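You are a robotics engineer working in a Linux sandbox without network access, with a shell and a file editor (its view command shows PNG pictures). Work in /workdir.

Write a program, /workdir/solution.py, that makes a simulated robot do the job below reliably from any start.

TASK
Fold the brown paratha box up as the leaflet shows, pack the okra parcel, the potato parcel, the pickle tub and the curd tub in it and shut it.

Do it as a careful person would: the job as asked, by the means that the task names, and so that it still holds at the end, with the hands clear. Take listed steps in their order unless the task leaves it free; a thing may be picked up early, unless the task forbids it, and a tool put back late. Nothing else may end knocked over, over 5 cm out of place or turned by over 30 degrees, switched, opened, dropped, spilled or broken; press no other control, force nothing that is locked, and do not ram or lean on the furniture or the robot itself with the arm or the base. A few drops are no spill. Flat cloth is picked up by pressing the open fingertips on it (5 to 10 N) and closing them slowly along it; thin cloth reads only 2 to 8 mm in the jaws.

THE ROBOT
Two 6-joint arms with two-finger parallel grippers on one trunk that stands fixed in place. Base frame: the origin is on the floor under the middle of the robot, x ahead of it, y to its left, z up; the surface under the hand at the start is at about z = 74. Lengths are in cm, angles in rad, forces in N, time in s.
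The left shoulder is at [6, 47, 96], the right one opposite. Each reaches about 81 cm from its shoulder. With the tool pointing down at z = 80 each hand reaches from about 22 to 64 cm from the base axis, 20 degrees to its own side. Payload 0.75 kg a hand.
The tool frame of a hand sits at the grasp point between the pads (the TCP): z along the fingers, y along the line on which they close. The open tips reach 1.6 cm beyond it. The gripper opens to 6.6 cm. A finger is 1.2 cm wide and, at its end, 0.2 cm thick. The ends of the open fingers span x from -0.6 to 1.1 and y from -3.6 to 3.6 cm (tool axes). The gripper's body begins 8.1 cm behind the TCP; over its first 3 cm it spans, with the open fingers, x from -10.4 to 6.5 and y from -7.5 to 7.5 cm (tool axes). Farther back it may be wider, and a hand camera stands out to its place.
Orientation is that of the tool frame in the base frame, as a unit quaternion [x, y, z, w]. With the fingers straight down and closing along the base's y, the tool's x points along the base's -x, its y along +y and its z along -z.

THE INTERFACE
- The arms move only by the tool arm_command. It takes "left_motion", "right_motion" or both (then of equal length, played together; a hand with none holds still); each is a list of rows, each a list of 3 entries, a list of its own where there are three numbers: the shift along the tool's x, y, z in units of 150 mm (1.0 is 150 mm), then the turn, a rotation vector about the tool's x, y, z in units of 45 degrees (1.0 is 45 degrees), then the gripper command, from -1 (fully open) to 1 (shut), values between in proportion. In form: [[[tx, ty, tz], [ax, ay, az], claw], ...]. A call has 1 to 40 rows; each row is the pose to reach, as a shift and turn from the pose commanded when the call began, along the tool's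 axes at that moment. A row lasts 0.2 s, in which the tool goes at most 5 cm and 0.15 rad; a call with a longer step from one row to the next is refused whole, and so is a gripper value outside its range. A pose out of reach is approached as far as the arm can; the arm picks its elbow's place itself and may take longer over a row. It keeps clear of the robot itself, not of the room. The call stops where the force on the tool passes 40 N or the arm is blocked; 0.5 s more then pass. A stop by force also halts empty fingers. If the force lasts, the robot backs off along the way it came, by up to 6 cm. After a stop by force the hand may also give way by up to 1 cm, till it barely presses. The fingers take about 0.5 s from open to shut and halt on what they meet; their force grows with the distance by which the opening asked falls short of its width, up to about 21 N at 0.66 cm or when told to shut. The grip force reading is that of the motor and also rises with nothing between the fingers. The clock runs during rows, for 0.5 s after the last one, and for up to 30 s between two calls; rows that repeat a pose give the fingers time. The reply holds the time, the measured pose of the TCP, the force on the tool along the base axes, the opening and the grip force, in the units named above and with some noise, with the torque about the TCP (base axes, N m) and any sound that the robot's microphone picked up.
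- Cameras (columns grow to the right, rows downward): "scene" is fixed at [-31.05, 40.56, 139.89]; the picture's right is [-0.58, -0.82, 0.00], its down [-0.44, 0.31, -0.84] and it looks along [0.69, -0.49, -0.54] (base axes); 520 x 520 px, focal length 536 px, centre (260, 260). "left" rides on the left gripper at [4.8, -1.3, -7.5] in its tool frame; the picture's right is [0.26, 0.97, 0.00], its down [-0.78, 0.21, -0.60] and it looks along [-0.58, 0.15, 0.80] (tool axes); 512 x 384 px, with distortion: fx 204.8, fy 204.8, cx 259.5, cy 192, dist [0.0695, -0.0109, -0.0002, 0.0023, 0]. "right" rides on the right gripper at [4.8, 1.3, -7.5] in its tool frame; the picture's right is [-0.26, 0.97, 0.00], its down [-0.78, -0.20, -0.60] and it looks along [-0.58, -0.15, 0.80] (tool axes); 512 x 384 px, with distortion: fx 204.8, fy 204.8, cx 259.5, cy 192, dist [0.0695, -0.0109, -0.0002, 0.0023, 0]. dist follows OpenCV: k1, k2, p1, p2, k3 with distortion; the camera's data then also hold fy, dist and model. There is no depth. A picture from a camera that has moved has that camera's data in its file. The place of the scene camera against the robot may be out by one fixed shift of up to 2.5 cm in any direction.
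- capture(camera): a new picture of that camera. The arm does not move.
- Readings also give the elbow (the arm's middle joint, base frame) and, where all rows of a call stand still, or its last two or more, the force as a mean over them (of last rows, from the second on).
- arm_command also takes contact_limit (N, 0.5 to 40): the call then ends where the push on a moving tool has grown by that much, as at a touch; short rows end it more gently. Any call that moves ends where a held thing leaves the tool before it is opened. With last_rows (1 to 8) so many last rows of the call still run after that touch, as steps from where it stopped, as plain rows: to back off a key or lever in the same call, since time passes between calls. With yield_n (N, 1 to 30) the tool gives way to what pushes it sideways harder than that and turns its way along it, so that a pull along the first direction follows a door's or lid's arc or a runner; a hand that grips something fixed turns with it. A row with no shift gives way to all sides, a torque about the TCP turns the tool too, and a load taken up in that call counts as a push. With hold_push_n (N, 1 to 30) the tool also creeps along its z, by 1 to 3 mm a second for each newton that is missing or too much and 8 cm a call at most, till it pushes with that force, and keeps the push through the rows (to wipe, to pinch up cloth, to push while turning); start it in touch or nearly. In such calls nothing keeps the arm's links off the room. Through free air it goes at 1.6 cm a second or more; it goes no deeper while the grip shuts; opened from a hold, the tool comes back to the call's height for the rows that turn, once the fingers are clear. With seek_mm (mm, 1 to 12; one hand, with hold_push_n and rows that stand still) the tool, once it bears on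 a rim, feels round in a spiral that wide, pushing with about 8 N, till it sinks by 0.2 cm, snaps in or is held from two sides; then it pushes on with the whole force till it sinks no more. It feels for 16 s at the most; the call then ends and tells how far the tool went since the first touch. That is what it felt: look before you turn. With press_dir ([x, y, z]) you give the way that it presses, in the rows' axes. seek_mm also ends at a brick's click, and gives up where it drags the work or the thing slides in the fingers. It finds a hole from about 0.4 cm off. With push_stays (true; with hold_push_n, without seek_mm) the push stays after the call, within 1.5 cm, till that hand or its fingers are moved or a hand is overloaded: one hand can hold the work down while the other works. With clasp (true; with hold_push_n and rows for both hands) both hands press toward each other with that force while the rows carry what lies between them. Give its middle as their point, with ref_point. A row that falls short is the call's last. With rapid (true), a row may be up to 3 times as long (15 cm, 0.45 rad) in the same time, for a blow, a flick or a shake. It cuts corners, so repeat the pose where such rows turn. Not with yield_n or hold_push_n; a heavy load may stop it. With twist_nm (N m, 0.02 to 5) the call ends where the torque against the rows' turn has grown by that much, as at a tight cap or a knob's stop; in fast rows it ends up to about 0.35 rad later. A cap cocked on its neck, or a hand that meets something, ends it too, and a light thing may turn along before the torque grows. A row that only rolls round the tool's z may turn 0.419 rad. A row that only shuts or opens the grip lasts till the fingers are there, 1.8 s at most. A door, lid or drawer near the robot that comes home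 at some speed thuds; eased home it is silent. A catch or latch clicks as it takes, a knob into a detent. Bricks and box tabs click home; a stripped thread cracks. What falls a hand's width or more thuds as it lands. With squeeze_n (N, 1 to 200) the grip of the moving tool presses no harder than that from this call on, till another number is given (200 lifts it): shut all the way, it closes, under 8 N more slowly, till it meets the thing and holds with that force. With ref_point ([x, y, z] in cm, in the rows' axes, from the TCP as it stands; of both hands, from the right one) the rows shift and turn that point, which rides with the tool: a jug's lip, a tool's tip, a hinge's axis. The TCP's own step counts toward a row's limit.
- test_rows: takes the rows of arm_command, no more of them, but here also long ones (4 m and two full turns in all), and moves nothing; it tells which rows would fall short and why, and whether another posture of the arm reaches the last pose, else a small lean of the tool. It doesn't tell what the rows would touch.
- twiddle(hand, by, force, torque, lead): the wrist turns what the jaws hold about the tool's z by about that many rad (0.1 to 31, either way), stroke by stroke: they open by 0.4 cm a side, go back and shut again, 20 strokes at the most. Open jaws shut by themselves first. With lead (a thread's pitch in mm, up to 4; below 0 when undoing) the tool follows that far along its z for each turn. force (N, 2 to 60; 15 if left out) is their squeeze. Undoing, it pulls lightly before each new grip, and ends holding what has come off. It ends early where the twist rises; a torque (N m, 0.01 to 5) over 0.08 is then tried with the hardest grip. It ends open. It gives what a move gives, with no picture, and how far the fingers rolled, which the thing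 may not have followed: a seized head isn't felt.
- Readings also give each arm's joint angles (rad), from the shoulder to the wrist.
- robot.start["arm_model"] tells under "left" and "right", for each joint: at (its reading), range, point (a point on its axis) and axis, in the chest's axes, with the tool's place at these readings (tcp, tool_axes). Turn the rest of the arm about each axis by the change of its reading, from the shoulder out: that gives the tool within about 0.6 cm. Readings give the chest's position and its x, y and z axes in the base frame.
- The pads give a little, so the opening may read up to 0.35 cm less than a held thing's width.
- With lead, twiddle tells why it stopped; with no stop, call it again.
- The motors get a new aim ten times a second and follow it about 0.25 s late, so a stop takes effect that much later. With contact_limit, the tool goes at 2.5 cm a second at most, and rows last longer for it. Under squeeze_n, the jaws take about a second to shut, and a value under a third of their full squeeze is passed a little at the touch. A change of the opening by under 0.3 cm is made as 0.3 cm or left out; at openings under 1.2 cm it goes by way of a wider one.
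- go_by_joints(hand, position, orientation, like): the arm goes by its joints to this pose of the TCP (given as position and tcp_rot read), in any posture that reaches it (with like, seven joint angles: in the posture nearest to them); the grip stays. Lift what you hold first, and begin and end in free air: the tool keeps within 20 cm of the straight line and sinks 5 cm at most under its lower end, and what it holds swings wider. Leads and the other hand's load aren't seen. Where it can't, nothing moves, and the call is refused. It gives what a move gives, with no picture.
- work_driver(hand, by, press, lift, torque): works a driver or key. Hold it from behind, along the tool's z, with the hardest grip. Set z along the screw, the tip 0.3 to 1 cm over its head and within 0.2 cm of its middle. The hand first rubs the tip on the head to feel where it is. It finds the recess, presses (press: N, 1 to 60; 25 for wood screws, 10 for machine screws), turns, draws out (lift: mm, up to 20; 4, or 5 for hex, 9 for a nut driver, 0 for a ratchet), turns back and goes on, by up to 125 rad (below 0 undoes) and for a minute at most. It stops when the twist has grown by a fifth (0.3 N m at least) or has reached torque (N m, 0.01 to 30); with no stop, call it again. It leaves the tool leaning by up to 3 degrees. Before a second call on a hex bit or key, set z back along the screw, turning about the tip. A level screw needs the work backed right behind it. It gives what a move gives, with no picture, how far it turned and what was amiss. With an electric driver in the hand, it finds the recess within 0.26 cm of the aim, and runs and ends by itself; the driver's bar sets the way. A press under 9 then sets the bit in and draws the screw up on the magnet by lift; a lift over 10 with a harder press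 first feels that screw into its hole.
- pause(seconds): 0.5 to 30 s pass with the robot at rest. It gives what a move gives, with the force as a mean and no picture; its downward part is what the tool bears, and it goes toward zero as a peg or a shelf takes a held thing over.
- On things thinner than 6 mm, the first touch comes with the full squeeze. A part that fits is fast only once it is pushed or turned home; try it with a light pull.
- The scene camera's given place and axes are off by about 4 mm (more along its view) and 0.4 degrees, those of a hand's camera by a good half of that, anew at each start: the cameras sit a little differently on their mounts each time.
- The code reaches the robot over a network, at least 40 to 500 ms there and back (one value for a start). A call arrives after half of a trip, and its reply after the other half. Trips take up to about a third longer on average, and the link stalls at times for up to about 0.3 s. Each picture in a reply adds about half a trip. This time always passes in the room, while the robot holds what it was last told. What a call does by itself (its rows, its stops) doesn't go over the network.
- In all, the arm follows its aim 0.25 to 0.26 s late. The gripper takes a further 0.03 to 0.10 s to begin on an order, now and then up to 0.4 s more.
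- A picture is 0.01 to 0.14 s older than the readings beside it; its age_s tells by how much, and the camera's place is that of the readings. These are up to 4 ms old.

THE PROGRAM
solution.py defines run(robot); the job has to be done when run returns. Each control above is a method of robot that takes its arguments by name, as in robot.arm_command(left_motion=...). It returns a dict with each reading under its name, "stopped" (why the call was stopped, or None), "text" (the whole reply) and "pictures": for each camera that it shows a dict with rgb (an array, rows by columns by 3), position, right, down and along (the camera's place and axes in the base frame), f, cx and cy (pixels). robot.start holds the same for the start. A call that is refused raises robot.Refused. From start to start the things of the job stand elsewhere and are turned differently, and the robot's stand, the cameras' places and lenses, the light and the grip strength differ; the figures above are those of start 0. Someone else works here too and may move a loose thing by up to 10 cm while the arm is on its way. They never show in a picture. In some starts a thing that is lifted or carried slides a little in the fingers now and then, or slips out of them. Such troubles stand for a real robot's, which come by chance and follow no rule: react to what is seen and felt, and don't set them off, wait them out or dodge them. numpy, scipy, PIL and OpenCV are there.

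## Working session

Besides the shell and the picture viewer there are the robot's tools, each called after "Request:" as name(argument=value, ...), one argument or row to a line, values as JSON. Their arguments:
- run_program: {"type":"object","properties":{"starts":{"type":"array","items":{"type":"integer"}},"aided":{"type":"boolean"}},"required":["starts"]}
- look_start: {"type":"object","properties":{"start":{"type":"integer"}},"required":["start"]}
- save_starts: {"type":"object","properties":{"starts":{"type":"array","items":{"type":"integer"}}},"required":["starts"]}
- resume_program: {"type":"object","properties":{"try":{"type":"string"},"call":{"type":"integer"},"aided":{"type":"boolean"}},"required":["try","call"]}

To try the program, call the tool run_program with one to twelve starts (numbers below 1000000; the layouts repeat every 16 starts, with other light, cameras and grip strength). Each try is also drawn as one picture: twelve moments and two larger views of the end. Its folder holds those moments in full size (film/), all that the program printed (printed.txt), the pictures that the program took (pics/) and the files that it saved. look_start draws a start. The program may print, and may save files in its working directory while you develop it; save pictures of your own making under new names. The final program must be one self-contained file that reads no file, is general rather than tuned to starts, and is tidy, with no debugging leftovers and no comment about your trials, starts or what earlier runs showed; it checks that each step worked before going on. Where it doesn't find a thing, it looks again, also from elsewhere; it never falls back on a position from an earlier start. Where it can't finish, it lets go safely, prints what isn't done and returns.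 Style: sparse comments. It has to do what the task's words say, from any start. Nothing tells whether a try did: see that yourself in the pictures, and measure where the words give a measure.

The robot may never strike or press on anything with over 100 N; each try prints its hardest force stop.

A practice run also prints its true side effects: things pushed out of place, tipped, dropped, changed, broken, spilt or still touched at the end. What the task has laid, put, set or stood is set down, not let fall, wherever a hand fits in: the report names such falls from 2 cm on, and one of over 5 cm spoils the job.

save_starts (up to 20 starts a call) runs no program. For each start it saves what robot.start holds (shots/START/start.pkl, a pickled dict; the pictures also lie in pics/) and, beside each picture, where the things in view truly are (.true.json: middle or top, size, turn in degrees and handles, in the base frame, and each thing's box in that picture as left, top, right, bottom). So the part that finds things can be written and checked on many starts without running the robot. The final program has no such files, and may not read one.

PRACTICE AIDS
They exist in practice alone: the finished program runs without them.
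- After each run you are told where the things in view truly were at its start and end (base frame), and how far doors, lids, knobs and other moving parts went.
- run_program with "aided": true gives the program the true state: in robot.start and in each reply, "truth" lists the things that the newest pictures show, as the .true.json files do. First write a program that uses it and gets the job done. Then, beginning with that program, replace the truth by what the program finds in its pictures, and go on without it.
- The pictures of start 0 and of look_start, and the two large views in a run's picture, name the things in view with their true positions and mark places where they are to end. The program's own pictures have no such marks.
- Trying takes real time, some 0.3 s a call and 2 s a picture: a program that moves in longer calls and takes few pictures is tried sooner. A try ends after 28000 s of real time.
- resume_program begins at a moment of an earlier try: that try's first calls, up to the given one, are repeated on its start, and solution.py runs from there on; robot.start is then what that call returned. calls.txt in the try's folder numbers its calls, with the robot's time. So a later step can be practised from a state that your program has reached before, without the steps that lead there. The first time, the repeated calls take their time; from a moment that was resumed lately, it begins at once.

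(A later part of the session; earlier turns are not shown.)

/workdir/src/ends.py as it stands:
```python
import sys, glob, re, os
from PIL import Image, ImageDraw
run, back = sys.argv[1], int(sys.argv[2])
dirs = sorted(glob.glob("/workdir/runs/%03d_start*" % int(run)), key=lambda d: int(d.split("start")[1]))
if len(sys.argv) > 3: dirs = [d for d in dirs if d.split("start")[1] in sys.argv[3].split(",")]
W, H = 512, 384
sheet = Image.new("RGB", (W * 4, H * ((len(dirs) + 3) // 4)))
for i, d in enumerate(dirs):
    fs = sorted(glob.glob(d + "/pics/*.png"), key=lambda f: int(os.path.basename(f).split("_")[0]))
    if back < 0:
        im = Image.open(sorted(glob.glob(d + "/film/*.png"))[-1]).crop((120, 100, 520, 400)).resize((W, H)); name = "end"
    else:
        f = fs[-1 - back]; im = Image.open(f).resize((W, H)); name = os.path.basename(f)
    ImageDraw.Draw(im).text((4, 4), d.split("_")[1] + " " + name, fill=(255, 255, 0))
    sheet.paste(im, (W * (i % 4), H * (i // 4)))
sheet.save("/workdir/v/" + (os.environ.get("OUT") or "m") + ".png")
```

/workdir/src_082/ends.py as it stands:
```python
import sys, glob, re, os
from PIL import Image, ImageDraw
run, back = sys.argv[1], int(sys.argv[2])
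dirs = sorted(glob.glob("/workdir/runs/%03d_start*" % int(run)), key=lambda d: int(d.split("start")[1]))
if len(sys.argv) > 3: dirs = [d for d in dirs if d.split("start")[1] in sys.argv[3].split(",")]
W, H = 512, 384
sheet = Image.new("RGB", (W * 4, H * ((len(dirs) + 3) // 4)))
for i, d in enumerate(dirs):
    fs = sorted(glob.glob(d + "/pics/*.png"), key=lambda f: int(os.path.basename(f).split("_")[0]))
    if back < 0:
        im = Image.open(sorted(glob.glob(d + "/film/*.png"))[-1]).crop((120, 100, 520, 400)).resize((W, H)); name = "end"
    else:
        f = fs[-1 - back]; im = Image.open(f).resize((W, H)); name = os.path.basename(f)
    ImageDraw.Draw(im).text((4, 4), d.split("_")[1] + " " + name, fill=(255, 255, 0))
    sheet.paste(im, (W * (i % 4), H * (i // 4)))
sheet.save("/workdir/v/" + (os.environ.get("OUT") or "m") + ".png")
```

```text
truly, at the start (base frame, cm): brown paratha box middle [41.9, -17.6, 74.1], turned -179.0 degrees; okra parcel middle [46.7, 21.5, 75.6], turned 119.0 degrees; brown paratha box inside top [41.9, -17.7, 74.2], turned -179.0 degrees; potato parcel middle [43.3, 27.4, 75.6], turned 121.0 degrees; pickle tub middle [36.1, 15.2, 75.8], turned 120.0 degrees; curd tub middle [32.5, 21.5, 75.8], turned 120.0 degrees; brown paratha box right side middle [29.6, -17.7, 74.1], turned to 0.0 degrees (shut 90.0, open 0.0); brown paratha box right front ear middle [29.5, -5.1, 74.1], turned to -0.0 degrees (shut 90.0, open 0.0); brown paratha box front wall middle [41.7, -5.0, 74.1], turned to -0.0 degrees (shut 90.0, open 0.0); order tray middle [40.8, 22.1, 74.6], turned 120.0 degrees; brown paratha box wall top middle [41.6, -2.2, 74.1], turned to -0.0 degrees (shut 90.0, open 0.0); brown paratha box inner wall middle [41.6, 0.6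, 74.1], turned to -0.0 degrees (shut 90.0, open 0.0); brown paratha box right back ear middle [29.9, -30.2, 74.1], turned to 0.0 degrees (shut 90.0, open 0.0); brown paratha box back wall middle [42.0, -30.1, 74.1], turned to -0.0 degrees (shut 90.0, open 0.0); brown paratha box left side middle [54.1, -17.4, 74.1], turned to 0.0 degrees (shut 90.0, open 0.0); brown paratha box left front ear middle [53.8, -4.7, 74.1], turned to -0.0 degrees (shut 90.0, open 0.0)
truly, at the end (base frame, cm): brown paratha box inside top [33.2, -21.2, 74.2], turned -161.0 degrees; brown paratha box right back ear middle [29.9, -32.6, 76.7], turned to 89.5 degrees (shut 90.0, open 0.0); order tray middle [40.8, 22.1, 74.6], turned 120.0 degrees; brown paratha box back wall middle [36.5, -30.6, 76.7], turned to 87.8 degrees (shut 90.0, open 0.0); brown paratha box right lid wing middle [24.7, -24.2, 77.1], turned to 94.5 degrees (shut 90.0, open 0.0); brown paratha box right side middle [24.1, -24.2, 76.7], turned to 89.4 degrees (shut 90.0, open 0.0); brown paratha box lid middle [33.4, -21.6, 79.2], turned to 93.0 degrees (shut 90.0, open 0.0); brown paratha box left side middle [42.3, -18.0, 76.7], turned to 89.6 degrees (shut 90.0, open 0.0)
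truly, parts that move: brown paratha box right side turns from 90 (shut) to 0 (open) degrees: 0 at the start, 0 to 164.6 on the way, 89.4 at the end; brown paratha box right front ear turns from 90 (shut) to 0 (open) degrees: -0 at the start, -76 to 137.4 on the way, 89.6 at the end; brown paratha box front wall turns from 90 (shut) to 0 (open) degrees: -0 at the start, -0.2 to 90.5 on the way, 89.5 at the end; brown paratha box wall top turns from 90 (shut) to 0 (open) degrees: -0 at the start, -0.1 to 88.3 on the way, 85.9 at the end; brown paratha box inner wall turns from 90 (shut) to 0 (open) degrees: -0 at the start, -0.2 to 152.3 on the way, 93.3 at the end; brown paratha box right back ear turns from 90 (shut) to 0 (open) degrees: 0 at the start, -82 to 172 on the way, 89.5 at the end; brown paratha box back wall turns from 90 (shut) to 0 (open) degrees: -0 at the start, -1.3 to 90.5 on the way, 87.8 at the end; brown paratha box left side turns from 90 (shut) to 0 (open) degrees: 0 at the start, 0 to 165.9 on the way, 89.6 at the end
The box is folded, packed and shut.

start 204: the program ran to its end; ended at 1639 s after 900 calls; force stops 0; side effects: none; picture: runs/084_start204/film.png
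truly, at the start (base frame, cm): brown paratha box middle [27.9, -9.9, 74.1], turned 164.0 degrees; okra parcel middle [41.0, 19.6, 75.6], turned 84.0 degrees; brown paratha box inside top [27.9, -10.1, 74.2], turned 164.0 degrees; potato parcel middle [41.6, 26.4, 75.6], turned 86.0 degrees; pickle tub middle [28.7, 20.6, 75.8], turned 85.0 degrees; curd tub middle [29.4, 27.7, 75.8], turned 85.0 degrees; order tray middle [36.5, 23.4, 74.6], turned 85.0 degrees; brown paratha box front wall middle [31.3, 2.2, 74.1], turned to -0.0 degrees (shut 90.0, open 0.0); brown paratha box left side middle [39.7, -13.3, 74.1], turned to 0.0 degrees (shut 90.0, open 0.0); brown paratha box left front ear middle [43.1, -1.1, 74.1], turned to -0.0 degrees (shut 90.0, open 0.0); brown paratha box wall top middle [32.1, 4.9, 74.1], turned to -0.0 degrees (shut 90.0, open 0.0); brown paratha box inner wall middle [32.8, 7.6, 74.1], turned to -0.0 degrees (shut 90.0, open 0.0); brown paratha box back wall middle [24.5, -22.0, 74.1], turned to -0.0 degrees (shut 90.0, open 0.0); brown paratha box left back ear middle [36.2, -25.3, 74.1], turned to 0.0 degrees (shut 90.0, open 0.0); leaflet middle [65.5, -22.2, 87.3], turned -84.0 degrees; brown paratha box lid middle [21.2, -33.8, 74.1], turned to 0.0 degrees (shut 90.0, open 0.0)
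truly, at the end (base frame, cm): brown paratha box inside top [32.9, -19.6, 74.2], turned -160.0 degrees; order tray middle [36.5, 23.4, 74.6], turned 85.0 degrees; brown paratha box right back ear middle [29.7, -30.9, 76.7], turned to 89.5 degrees (shut 90.0, open 0.0); brown paratha box back wall middle [36.2, -28.9, 76.7], turned to 87.8 degrees (shut 90.0, open 0.0); brown paratha box right lid wing middle [24.3, -22.7, 77.1], turned to 94.5 degrees (shut 90.0, open 0.0); brown paratha box right side middle [23.8, -22.7, 76.7], turned to 89.7 degrees (shut 90.0, open 0.0); brown paratha box lid middle [33.0, -20.0, 79.2], turned to 93.0 degrees (shut 90.0, open 0.0)
truly, parts that move: brown paratha box front wall turns from 90 (shut) to 0 (open) degrees: -0 at the start, -1.6 to 90.5 on the way, 89.5 at the end; brown paratha box left side turns from 90 (shut) to 0 (open) degrees: 0 at the start, 0 to 160.5 on the way, 89.6 at the end; brown paratha box left front ear turns from 90 (shut) to 0 (open) degrees: -0 at the start, -68.8 to 133.8 on the way, 89.6 at the end; brown paratha box wall top turns from 90 (shut) to 0 (open) degrees: -0 at the start, -0.4 to 88.2 on the way, 85.7 at the end; brown paratha box inner wall turns from 90 (shut) to 0 (open) degrees: -0 at the start, -0 to 153.5 on the way, 93.4 at the end; brown paratha box back wall turns from 90 (shut) to 0 (open) degrees: -0 at the start, -1.2 to 90.5 on the way, 87.8 at the end; brown paratha box left back ear turns from 90 (shut) to 0 (open) degrees: 0 at the start, -68.7 to 172 on the way, 89.5 at the end; brown paratha box lid turns from 90 (shut) to 0 (open) degrees: 0 at the start, -0.3 to 93 on the way, 93 at the end
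The box is folded, packed and shut.

start 205: the program ran to its end; ended at 1422 s after 890 calls; force stops 3, the hardest at 40 N; side effects: none; picture: runs/084_start205/film.png
truly, at the start (base frame, cm): brown paratha box middle [39.3, -15.7, 74.1], turned -170.0 degrees; okra parcel middle [36.0, 13.5, 75.7], turned -9.0 degrees; brown paratha box inside top [39.3, -15.8, 74.2], turned -170.0 degrees; potato parcel middle [42.7, 12.6, 75.7], turned -7.0 degrees; pickle tub middle [37.4, 25.7, 75.8], turned -8.0 degrees; curd tub middle [44.6, 24.8, 75.8], turned -8.0 degrees; brown paratha box front wall middle [37.2, -3.3, 74.1], turned to 0.1 degrees (shut 90.0, open 0.0); brown paratha box wall top middle [36.7, -0.5, 74.1], turned to -0.1 degrees (shut 90.0, open 0.0); brown paratha box right front ear middle [25.2, -5.2, 74.1], turned to -0.0 degrees (shut 90.0, open 0.0); brown paratha box inner wall middle [36.3, 2.3, 74.1], turned to -0.1 degrees (shut 90.0, open 0.0); brown paratha box right side middle [27.2, -17.7, 74.1], turned to -0.0 degrees (shut 90.0, open 0.0); brown paratha box left front ear middle [49.2, -1.2, 74.1], turned to -0.0 degrees (shut 90.0, open 0.0); brown paratha box left side middle [51.3, -13.7, 74.1], turned to 0.0 degrees (shut 90.0, open 0.0); brown paratha box back wall middle [41.4, -28.1, 74.1], turned to 0.0 degrees (shut 90.0, open 0.0); brown paratha box right back ear middle [29.3, -30.0, 74.1], turned to -0.0 degrees (shut 90.0, open 0.0); order tray middle [40.0, 17.8, 74.8], turned -8.0 degrees
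truly, at the end (base frame, cm): brown paratha box inside top [34.3, -26.1, 74.2], turned -159.0 degrees; brown paratha box right back ear middle [31.3, -37.5, 76.7], turned to 89.6 degrees (shut 90.0, open 0.0); brown paratha box back wall middle [37.8, -35.4, 76.7], turned to 87.8 degrees (shut 90.0, open 0.0); brown paratha box right lid wing middle [25.9, -29.4, 77.1], turned to 96.9 degrees (shut 90.0, open 0.0); brown paratha box right side middle [25.2, -29.4, 76.7], turned to 89.3 degrees (shut 90.0, open 0.0); brown paratha box lid middle [34.5, -26.5, 79.1], turned to 93.1 degrees (shut 90.0, open 0.0); order tray middle [39.4, 17.5, 74.6], turned -10.0 degrees; brown paratha box left side middle [43.3, -22.7, 76.7], turned to 89.4 degrees (shut 90.0, open 0.0); okra tiffin tier middle [42.3, 67.5, 76.4], turned -90.0 degrees; brown paratha box wall top middle [30.8, -16.9, 79.3], turned to 85.7 degrees (shut 90.0, open 0.0); brown paratha box lid flap middle [31.1, -17.5, 76.8], turned to 86.8 degrees (shut 90.0, open 0.0); brown paratha box inner wall middle [30.9, -17.2, 76.8], turned to 93.5 degrees (shut 90.0, open 0.0); brown paratha box front wall middle [30.8, -16.7, 76.7], turned to 89.5 degrees (shut 90.0, open 0.0)
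truly, parts that move: brown paratha box front wall turns from 90 (shut) to 0 (open) degrees: 0.1 at the start, -0.2 to 90.5 on the way, 89.5 at the end; brown paratha box wall top turns from 90 (shut) to 0 (open) degrees: -0.1 at the start, -0.6 to 88.1 on the way, 85.7 at the end; brown paratha box right front ear turns from 90 (shut) to 0 (open) degrees: -0 at the start, -50.7 to 138.1 on the way, 89.6 at the end; brown paratha box inner wall turns from 90 (shut) to 0 (open) degrees: -0.1 at the start, -0.2 to 149.8 on the way, 93.5 at the end; brown paratha box right side turns from 90 (shut) to 0 (open) degrees: -0 at the start, -0 to 155.4 on the way, 89.3 at the end; brown paratha box left front ear turns from 90 (shut) to 0 (open) degrees: -0 at the start, -72.3 to 130 on the way, 89.6 at the end; brown paratha box left side turns from 90 (shut) to 0 (open) degrees: 0 at the start, 0 to 161.7 on the way, 89.4 at the end; brown paratha box back wall turns from 90 (shut) to 0 (open) degrees: 0 at the start, -1.6 to 87.8 on the way, 87.8 at the end
The box is folded, packed and shut.

start 206: the program ran to its end; ended at 1519 s after 915 calls; force stops 1, the hardest at 40 N; side effects: none; picture: runs/084_start206/film.png
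truly, at the start (base frame, cm): brown paratha box middle [33.2, -23.1, 74.1], turned -172.0 degrees; okra parcel middle [40.9, 16.9, 75.6], turned -87.0 degrees; brown paratha box inside top [33.2, -23.3, 74.2], turned -172.0 degrees; potato parcel middle [41.4, 10.2, 75.6], turned -85.0 degrees; pickle tub middle [53.2, 18.0, 75.8], turned -86.0 degrees; curd tub middle [53.7, 10.8, 75.8], turned -86.0 degrees; brown paratha box left side middle [45.3, -21.4, 74.1], turned to 0.0 degrees (shut 90.0, open 0.0); brown paratha box front wall middle [31.4, -10.7, 74.1], turned to -0.0 degrees (shut 90.0, open 0.0); brown paratha box wall top middle [31.0, -7.9, 74.1], turned to -0.0 degrees (shut 90.0, open 0.0); brown paratha box left front ear middle [43.4, -8.9, 74.1], turned to -0.0 degrees (shut 90.0, open 0.0); brown paratha box back wall middle [35.0, -35.6, 74.1], turned to -0.0 degrees (shut 90.0, open 0.0); brown paratha box right side middle [21.1, -24.9, 74.1], turned to 0.0 degrees (shut 90.0, open 0.0); brown paratha box left back ear middle [47.0, -33.8, 74.1], turned to 0.0 degrees (shut 90.0, open 0.0); brown paratha box inner wall middle [30.6, -5.1, 74.1], turned to -0.0 degrees (shut 90.0, open 0.0); brown paratha box right front ear middle [19.3, -12.4, 74.1], turned to -0.0 degrees (shut 90.0, open 0.0); brown paratha box right back ear middle [22.9, -37.3, 74.1], turned to 0.0 degrees (shut 90.0, open 0.0)
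truly, at the end (base frame, cm): brown paratha box inside top [34.0, -22.7, 74.2], turned -160.0 degrees; brown paratha box right back ear middle [30.9, -34.0, 76.7], turned to 89.5 degrees (shut 90.0, open 0.0); brown paratha box back wall middle [37.4, -32.0, 76.7], turned to 87.7 degrees (shut 90.0, open 0.0); brown paratha box right lid wing middle [25.6, -25.8, 77.2], turned to 98.2 degrees (shut 90.0, open 0.0); brown paratha box right side middle [24.9, -25.8, 76.7], turned to 89.2 degrees (shut 90.0, open 0.0); brown paratha box lid middle [34.2, -23.1, 79.3], turned to 92.5 degrees (shut 90.0, open 0.0); okra tiffin tier middle [42.3, 62.5, 76.4], turned -90.0 degrees; order tray middle [45.9, 13.9, 74.6], turned -86.0 degrees; brown paratha box left side middle [43.0, -19.3, 76.7], turned to 89.5 degrees (shut 90.0, open 0.0); tiffin lid middle [54.6, 60.5, 75.3], turned -90.0 degrees; brown paratha box wall top middle [30.7, -13.4, 79.3], turned to 85.2 degrees (shut 90.0, open 0.0)
truly, parts that move: brown paratha box left side turns from 90 (shut) to 0 (open) degrees: 0 at the start, 0 to 163.1 on the way, 89.5 at the end; brown paratha box front wall turns from 90 (shut) to 0 (open) degrees: -0 at the start, -1.6 to 90.5 on the way, 89.5 at the end; brown paratha box wall top turns from 90 (shut) to 0 (open) degrees: -0 at the start, -0.2 to 87.9 on the way, 85.2 at the end; brown paratha box left front ear turns from 90 (shut) to 0 (open) degrees: -0 at the start, -74.4 to 133.4 on the way, 89.6 at the end; brown paratha box back wall turns from 90 (shut) to 0 (open) degrees: -0 at the start, -1.3 to 90.5 on the way, 87.7 at the end; brown paratha box right side turns from 90 (shut) to 0 (open) degrees: 0 at the start, 0 to 164.7 on the way, 89.2 at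 the end; brown paratha box left back ear turns from 90 (shut) to 0 (open) degrees: 0 at the start, -77.8 to 172 on the way, 89.5 at the end; brown paratha box inner wall turns from 90 (shut) to 0 (open) degrees: -0 at the start, -0.1 to 155.3 on the way, 94 at the end
The box is folded, packed and shut.

start 207: the program ran to its end; ended at 1432 s after 854 calls; force stops 2, the hardest at 46 N; side effects: none; picture: runs/084_start207/film.png
truly, at the start (base frame, cm): brown paratha box middle [35.1, -20.5, 74.1], turned -175.0 degrees; okra parcel middle [49.2, 15.7, 75.6], turned 96.0 degrees; brown paratha box inside top [35.1, -20.6, 74.2], turned -175.0 degrees; potato parcel middle [48.3, 22.5, 75.6], turned 98.0 degrees; pickle tub middle [37.0, 14.0, 75.8], turned 97.0 degrees; curd tub middle [36.1, 21.1, 75.8], turned 97.0 degrees; brown paratha box front wall middle [34.1, -7.9, 74.1], turned to -0.0 degrees (shut 90.0, open 0.0); brown paratha box wall top middle [33.8, -5.1, 74.1], turned to -0.0 degrees (shut 90.0, open 0.0); brown paratha box inner wall middle [33.6, -2.3, 74.1], turned to -0.0 degrees (shut 90.0, open 0.0); brown paratha box right front ear middle [21.9, -8.9, 74.1], turned to -0.0 degrees (shut 90.0, open 0.0); brown paratha box right side middle [22.9, -21.5, 74.1], turned to 0.0 degrees (shut 90.0, open 0.0); order tray middle [44.0, 18.5, 74.6], turned 97.0 degrees; brown paratha box left front ear middle [46.2, -6.9, 74.1], turned to -0.0 degrees (shut 90.0, open 0.0); brown paratha box left side middle [47.3, -19.5, 74.1], turned to 0.0 degrees (shut 90.0, open 0.0); brown paratha box back wall middle [36.1, -33.0, 74.1], turned to -0.0 degrees (shut 90.0, open 0.0); brown paratha box right back ear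 middle [24.0, -33.9, 74.1], turned to 0.0 degrees (shut 90.0, open 0.0)
truly, at the end (base frame, cm): brown paratha box inside top [32.9, -19.3, 74.2], turned -161.0 degrees; brown paratha box back wall middle [36.1, -28.7, 76.7], turned to 87.8 degrees (shut 90.0, open 0.0); order tray middle [44.0, 18.5, 74.6], turned 97.0 degrees; brown paratha box right lid wing middle [24.4, -22.3, 77.2], turned to 96.0 degrees (shut 90.0, open 0.0); brown paratha box right side middle [23.7, -22.3, 76.7], turned to 89.2 degrees (shut 90.0, open 0.0); brown paratha box lid middle [33.0, -19.7, 79.2], turned to 92.5 degrees (shut 90.0, open 0.0)
truly, parts that move: brown paratha box front wall turns from 90 (shut) to 0 (open) degrees: -0 at the start, -2.1 to 90.5 on the way, 89.5 at the end; brown paratha box wall top turns from 90 (shut) to 0 (open) degrees: -0 at the start, -0.1 to 88.2 on the way, 85.4 at the end; brown paratha box inner wall turns from 90 (shut) to 0 (open) degrees: -0 at the start, -0.1 to 156.6 on the way, 93.8 at the end; brown paratha box right front ear turns from 90 (shut) to 0 (open) degrees: -0 at the start, -79.2 to 119.5 on the way, 89.6 at the end; brown paratha box right side turns from 90 (shut) to 0 (open) degrees: 0 at the start, 0 to 166.4 on the way, 89.2 at the end; brown paratha box left front ear turns from 90 (shut) to 0 (open) degrees: -0 at the start, -78.4 to 133 on the way, 89.6 at the end; brown paratha box left side turns from 90 (shut) to 0 (open) degrees: 0 at the start, 0 to 165.6 on the way, 89.2 at the end; brown paratha box back wall turns from 90 (shut) to 0 (open) degrees: -0 at the start, -1.3 to 90.5 on the way, 87.8 at the end
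The box is folded, packed and shut.

start 208: the program ran to its end; ended at 1663 s after 879 calls; force stops 0; side effects: none; picture: runs/084_start208/film.png
truly, at the start (base frame, cm): brown paratha box middle [30.2, -18.8, 74.1], turned 143.0 degrees; okra parcel middle [43.9, 25.2, 75.6], turned -124.0 degrees; brown paratha box inside top [30.2, -18.9, 74.2], turned 143.0 degrees; potato parcel middle [40.2, 19.5, 75.6], turned -122.0 degrees; pickle tub middle [54.4, 18.8, 75.8], turned -123.0 degrees; curd tub middle [50.5, 12.7, 75.8], turned -123.0 degrees; order tray middle [46.1, 19.8, 74.6], turned -123.0 degrees; brown paratha box right front ear middle [28.1, -1.4, 74.1], turned to -0.0 degrees (shut 90.0, open 0.0); brown paratha box right side middle [20.4, -11.5, 74.1], turned to 0.0 degrees (shut 90.0, open 0.0); brown paratha box front wall middle [37.8, -8.8, 74.1], turned to -0.0 degrees (shut 90.0, open 0.0); brown paratha box wall top middle [39.5, -6.5, 74.1], turned to -0.0 degrees (shut 90.0, open 0.0); brown paratha box inner wall middle [41.1, -4.3, 74.1], turned to -0.0 degrees (shut 90.0, open 0.0); brown paratha box left front ear middle [47.6, -16.0, 74.1], turned to -0.0 degrees (shut 90.0, open 0.0); brown paratha box left side middle [40.0, -26.2, 74.1], turned to -0.0 degrees (shut 90.0, open 0.0); brown paratha box back wall middle [22.7, -28.9, 74.1], turned to -0.0 degrees (shut 90.0, open 0.0); tiffin handle middle [59.6, 68.5, 76.4], turned -90.0 degrees
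truly, at the end (base frame, cm): brown paratha box inside top [32.8, -21.0, 74.2], turned -161.0 degrees; brown paratha box right back ear middle [29.6, -32.4, 76.7], turned to 89.5 degrees (shut 90.0, open 0.0); brown paratha box back wall middle [36.1, -30.4, 76.7], turned to 87.7 degrees (shut 90.0, open 0.0); order tray middle [46.1, 19.8, 74.6], turned -123.0 degrees; brown paratha box right lid wing middle [24.2, -24.1, 77.1], turned to 93.7 degrees (shut 90.0, open 0.0); brown paratha box right side middle [23.7, -24.1, 76.7], turned to 89.8 degrees (shut 90.0, open 0.0); brown paratha box lid middle [33.0, -21.4, 79.2], turned to 92.7 degrees (shut 90.0, open 0.0); okra tiffin tier middle [37.3, 72.5, 76.4], turned -90.0 degrees; brown paratha box left side middle [41.8, -17.7, 76.7], turned to 90.4 degrees (shut 90.0, open 0.0)
truly, parts that move: brown paratha box right front ear turns from 90 (shut) to 0 (open) degrees: -0 at the start, -75.3 to 131.6 on the way, 89.6 at the end; brown paratha box right side turns from 90 (shut) to 0 (open) degrees: 0 at the start, 0 to 164.4 on the way, 89.8 at the end; brown paratha box front wall turns from 90 (shut) to 0 (open) degrees: -0 at the start, -2.6 to 90.5 on the way, 89.5 at the end; brown paratha box wall top turns from 90 (shut) to 0 (open) degrees: -0 at the start, -0.1 to 88 on the way, 85.4 at the end; brown paratha box inner wall turns from 90 (shut) to 0 (open) degrees: -0 at the start, -0.1 to 154.5 on the way, 93.7 at the end; brown paratha box left front ear turns from 90 (shut) to 0 (open) degrees: -0 at the start, -60.6 to 136.6 on the way, 89.6 at the end; brown paratha box left side turns from 90 (shut) to 0 (open) degrees: -0 at the start, -0 to 158.2 on the way, 90.4 at the end; brown paratha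 box back wall turns from 90 (shut) to 0 (open) degrees: -0 at the start, -1.2 to 90.5 on the way, 87.7 at the end
The box is folded, packed and shut.

start 209: the program ran to its end; ended at 1501 s after 820 calls; force stops 3, the hardest at 43 N; side effects: none; picture: runs/084_start209/film.png
truly, at the start (base frame, cm): brown paratha box middle [32.5, -30.1, 74.1], turned -174.0 degrees; okra parcel middle [46.1, 9.2, 75.6], turned 133.0 degrees; brown paratha box inside top [32.6, -30.2, 74.2], turned -174.0 degrees; potato parcel middle [41.4, 14.1, 75.6], turned 135.0 degrees; pickle tub middle [37.4, 0.5, 75.8], turned 134.0 degrees; curd tub middle [32.4, 5.7, 75.8], turned 134.0 degrees; brown paratha box front wall middle [31.2, -17.6, 74.1], turned to -0.0 degrees (shut 90.0, open 0.0); brown paratha box wall top middle [30.9, -14.8, 74.1], turned to -0.0 degrees (shut 90.0, open 0.0); brown paratha box left front ear middle [43.3, -16.3, 74.1], turned to -0.0 degrees (shut 90.0, open 0.0); order tray middle [40.3, 8.3, 74.6], turned 134.0 degrees; brown paratha box inner wall middle [30.6, -12.0, 74.1], turned to -0.0 degrees (shut 90.0, open 0.0); brown paratha box left side middle [44.7, -28.8, 74.1], turned to 0.0 degrees (shut 90.0, open 0.0); brown paratha box right front ear middle [19.1, -18.8, 74.1], turned to -0.0 degrees (shut 90.0, open 0.0); brown paratha box right side middle [20.4, -31.4, 74.1], turned to 0.0 degrees (shut 90.0, open 0.0); brown paratha box back wall middle [33.9, -42.6, 74.1], turned to -0.0 degrees (shut 90.0, open 0.0); brown paratha box left back ear middle [45.9, -41.3, 74.1], turned to 0.0 degrees (shut 90.0, open 0.0)
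truly, at the end (base frame, cm): brown paratha box inside top [33.3, -21.2, 74.2], turned -160.0 degrees; brown paratha box right back ear middle [30.2, -32.6, 76.7], turned to 89.6 degrees (shut 90.0, open 0.0); brown paratha box back wall middle [36.7, -30.5, 76.7], turned to 87.8 degrees (shut 90.0, open 0.0); okra tiffin tier middle [37.3, 62.5, 76.4], turned -90.0 degrees; brown paratha box right lid wing middle [24.9, -24.5, 76.9], turned to 96.6 degrees (shut 90.0, open 0.0); brown paratha box right side middle [24.2, -24.5, 76.7], turned to 89.5 degrees (shut 90.0, open 0.0); brown paratha box lid middle [33.4, -21.6, 79.0], turned to 94.0 degrees (shut 90.0, open 0.0); tiffin lid middle [49.6, 60.5, 75.3], turned -90.0 degrees; order tray middle [40.3, 8.3, 74.6], turned 134.0 degrees; leaflet middle [65.2, -33.4, 87.3], turned -88.0 degrees; tiffin handle middle [59.6, 58.5, 76.4], turned -90.0 degrees; brown paratha box left side middle [42.2, -17.7, 76.7], turned to 89.7 degrees (shut 90.0, open 0.0)
truly, parts that move: brown paratha box front wall turns from 90 (shut) to 0 (open) degrees: -0 at the start, -0.3 to 90.5 on the way, 89.5 at the end; brown paratha box wall top turns from 90 (shut) to 0 (open) degrees: -0 at the start, -1.4 to 87.4 on the way, 84.8 at the end; brown paratha box left front ear turns from 90 (shut) to 0 (open) degrees: -0 at the start, -79.6 to 132.3 on the way, 89.6 at the end; brown paratha box inner wall turns from 90 (shut) to 0 (open) degrees: -0 at the start, -0 to 147.5 on the way, 94.3 at the end; brown paratha box left side turns from 90 (shut) to 0 (open) degrees: 0 at the start, 0 to 165.9 on the way, 89.7 at the end; brown paratha box right front ear turns from 90 (shut) to 0 (open) degrees: -0 at the start, -56.3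 to 138.6 on the way, 89.6 at the end; brown paratha box right side turns from 90 (shut) to 0 (open) degrees: 0 at the start, 0 to 156.9 on the way, 89.5 at the end; brown paratha box back wall turns from 90 (shut) to 0 (open) degrees: -0 at the start, -1.4 to 90.5 on the way, 87.8 at the end
The box is folded, packed and shut.

start 210: the program ran to its end; ended at 1375 s after 863 calls; force stops 1, the hardest at 40 N; side effects: none; picture: runs/084_start210/film.png
truly, at the start (base frame, cm): brown paratha box middle [34.7, -37.1, 74.1], turned -177.0 degrees; okra parcel middle [44.2, 1.4, 75.6], turned 99.0 degrees; brown paratha box inside top [34.7, -37.2, 74.2], turned -177.0 degrees; potato parcel middle [43.0, 8.1, 75.6], turned 101.0 degrees; pickle tub middle [32.1, -1.0, 75.8], turned 100.0 degrees; curd tub middle [30.8, 6.1, 75.8], turned 100.0 degrees; order tray middle [38.9, 3.9, 74.6], turned 100.0 degrees; leaflet middle [64.8, -30.0, 87.3], turned -89.0 degrees; brown paratha box left side middle [46.9, -36.5, 74.1], turned to 0.0 degrees (shut 90.0, open 0.0); brown paratha box left front ear middle [46.2, -23.8, 74.1], turned to -0.0 degrees (shut 90.0, open 0.0); brown paratha box left back ear middle [47.6, -48.9, 74.1], turned to 0.0 degrees (shut 90.0, open 0.0); brown paratha box front wall middle [34.0, -24.6, 74.1], turned to -0.0 degrees (shut 90.0, open 0.0); brown paratha box back wall middle [35.4, -49.7, 74.1], turned to -0.0 degrees (shut 90.0, open 0.0); brown paratha box wall top middle [33.9, -21.7, 74.1], turned to -0.0 degrees (shut 90.0, open 0.0); brown paratha box inner wall middle [33.7, -18.9, 74.1], turned to -0.0 degrees (shut 90.0, open 0.0); brown paratha box right side middle [22.5, -37.8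, 74.1], turned to 0.0 degrees (shut 90.0, open 0.0)
truly, at the end (base frame, cm): brown paratha box middle [36.4, -24.1, 74.1], turned -165.0 degrees; brown paratha box inside top [36.4, -24.2, 74.2], turned -165.0 degrees; brown paratha box right back ear middle [32.4, -35.3, 76.7], turned to 89.5 degrees (shut 90.0, open 0.0); brown paratha box back wall middle [39.0, -33.8, 76.7], turned to 87.7 degrees (shut 90.0, open 0.0); brown paratha box right lid wing middle [27.7, -26.7, 77.2], turned to 96.5 degrees (shut 90.0, open 0.0); brown paratha box right side middle [27.1, -26.7, 76.7], turned to 89.2 degrees (shut 90.0, open 0.0); brown paratha box lid middle [36.5, -24.6, 79.3], turned to 92.3 degrees (shut 90.0, open 0.0); brown paratha box left side middle [45.6, -21.5, 76.7], turned to 90.2 degrees (shut 90.0, open 0.0); brown paratha box wall top middle [33.8, -14.7, 79.3], turned to 85.4 degrees (shut 90.0, open 0.0); brown paratha box lid flap middle [33.9, -15.3, 77.1], turned to 87.5 degrees (shut 90.0, open 0.0)
truly, parts that move: brown paratha box left side turns from 90 (shut) to 0 (open) degrees: 0 at the start, 0 to 166.4 on the way, 90.2 at the end; brown paratha box left front ear turns from 90 (shut) to 0 (open) degrees: -0 at the start, -79.1 to 126.8 on the way, 89.6 at the end; brown paratha box left back ear turns from 90 (shut) to 0 (open) degrees: 0 at the start, -81.9 to 172 on the way, 89.5 at the end; brown paratha box front wall turns from 90 (shut) to 0 (open) degrees: -0 at the start, -0.2 to 90.5 on the way, 89.5 at the end; brown paratha box back wall turns from 90 (shut) to 0 (open) degrees: -0 at the start, -3.6 to 87.7 on the way, 87.7 at the end; brown paratha box wall top turns from 90 (shut) to 0 (open) degrees: -0 at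 the start, -0.2 to 87.8 on the way, 85.4 at the end; brown paratha box inner wall turns from 90 (shut) to 0 (open) degrees: -0 at the start, -0.1 to 152.9 on the way, 93.8 at the end; brown paratha box right side turns from 90 (shut) to 0 (open) degrees: 0 at the start, 0 to 164.2 on the way, 89.2 at the end
The box is folded, packed and shut.

start 211: the program ran to its end; ended at 1755 s after 920 calls; force stops 0; side effects: none; picture: runs/084_start211/film.png
truly, at the start (base frame, cm): brown paratha box middle [36.3, -29.7, 74.1], turned -166.0 degrees; okra parcel middle [37.1, 1.5, 75.6], turned 24.0 degrees; brown paratha box inside top [36.4, -29.8, 74.2], turned -166.0 degrees; potato parcel middle [43.2, 4.3, 75.6], turned 26.0 degrees; pickle tub middle [31.7, 12.6, 75.8], turned 25.0 degrees; curd tub middle [38.3, 15.6, 75.8], turned 25.0 degrees; order tray middle [38.1, 7.3, 74.6], turned 25.0 degrees; brown paratha box inner wall middle [32.1, -12.0, 74.1], turned to 0.0 degrees (shut 90.0, open 0.0); brown paratha box wall top middle [32.7, -14.7, 74.1], turned to -0.0 degrees (shut 90.0, open 0.0); brown paratha box left front ear middle [45.2, -14.5, 74.1], turned to -0.0 degrees (shut 90.0, open 0.0); brown paratha box front wall middle [33.4, -17.4, 74.1], turned to -0.0 degrees (shut 90.0, open 0.0); brown paratha box left side middle [48.2, -26.8, 74.1], turned to 0.0 degrees (shut 90.0, open 0.0); brown paratha box right side middle [24.5, -32.5, 74.1], turned to 0.0 degrees (shut 90.0, open 0.0); brown paratha box back wall middle [39.3, -41.9, 74.1], turned to -0.0 degrees (shut 90.0, open 0.0); brown paratha box right front ear middle [21.5, -20.2, 74.1], turned to -0.0 degrees (shut 90.0, open 0.0); brown paratha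 box left back ear middle [51.1, -39.0, 74.1], turned to 0.0 degrees (shut 90.0, open 0.0)
truly, at the end (base frame, cm): brown paratha box inside top [32.6, -22.0, 74.2], turned -160.0 degrees; brown paratha box right back ear middle [29.6, -33.4, 76.7], turned to 89.6 degrees (shut 90.0, open 0.0); brown paratha box back wall middle [36.1, -31.3, 76.7], turned to 87.8 degrees (shut 90.0, open 0.0); brown paratha box right lid wing middle [24.2, -25.2, 77.1], turned to 97.0 degrees (shut 90.0, open 0.0); brown paratha box right side middle [23.6, -25.3, 76.7], turned to 89.3 degrees (shut 90.0, open 0.0); brown paratha box lid middle [32.8, -22.4, 79.2], turned to 93.1 degrees (shut 90.0, open 0.0); order tray middle [38.2, 7.7, 74.6], turned 25.0 degrees; brown paratha box left side middle [41.6, -18.5, 76.7], turned to 89.3 degrees (shut 90.0, open 0.0); leaflet middle [65.5, -32.9, 87.3], turned -85.0 degrees; brown paratha box wall top middle [29.2, -12.8, 79.3], turned to 85.5 degrees (shut 90.0, open 0.0)
truly, parts that move: brown paratha box inner wall turns from 90 (shut) to 0 (open) degrees: 0 at the start, 0 to 149.6 on the way, 93.7 at the end; brown paratha box wall top turns from 90 (shut) to 0 (open) degrees: -0 at the start, -0.3 to 87.9 on the way, 85.5 at the end; brown paratha box left front ear turns from 90 (shut) to 0 (open) degrees: -0 at the start, -80.7 to 130.7 on the way, 89.6 at the end; brown paratha box front wall turns from 90 (shut) to 0 (open) degrees: -0 at the start, -4.1 to 90.5 on the way, 89.5 at the end; brown paratha box left side turns from 90 (shut) to 0 (open) degrees: 0 at the start, 0 to 166.2 on the way, 89.3 at the end; brown paratha box right side turns from 90 (shut) to 0 (open) degrees: 0 at the start, 0 to 161 on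 the way, 89.3 at the end; brown paratha box back wall turns from 90 (shut) to 0 (open) degrees: -0 at the start, -1.4 to 90.5 on the way, 87.8 at the end; brown paratha box right front ear turns from 90 (shut) to 0 (open) degrees: -0 at the start, -70.3 to 137.8 on the way, 89.6 at the end
The box is folded, packed and shut.
```

```bash
cd /workdir; cp solution.py final_084.py; rm -rf src_084; cp -r src src_084; OUT=m python3 src/ends.py 084 1; OUT=m2 python3 src/ends.py 084 4; OUT=m3 python3 src/ends.py 084 -1; ls v/m*.png; for d in runs/084_*; do echo $d; cat $d/printed.txt | tail -5; done
```

```text
v/m.png
v/m2.png
v/m3.png
runs/084_start200
The box is folded, packed and shut.
runs/084_start201
The box is folded, packed and shut.
runs/084_start202
The box is folded, packed and shut.
runs/084_start203
The box is folded, packed and shut.
runs/084_start204
The box is folded, packed and shut.
runs/084_start205
The box is folded, packed and shut.
runs/084_start206
The box is folded, packed and shut.
runs/084_start207
The box is folded, packed and shut.
runs/084_start208
The box is folded, packed and shut.
runs/084_start209
The box is folded, packed and shut.
runs/084_start210
The box is folded, packed and shut.
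runs/084_start211
The box is folded, packed and shut.
```

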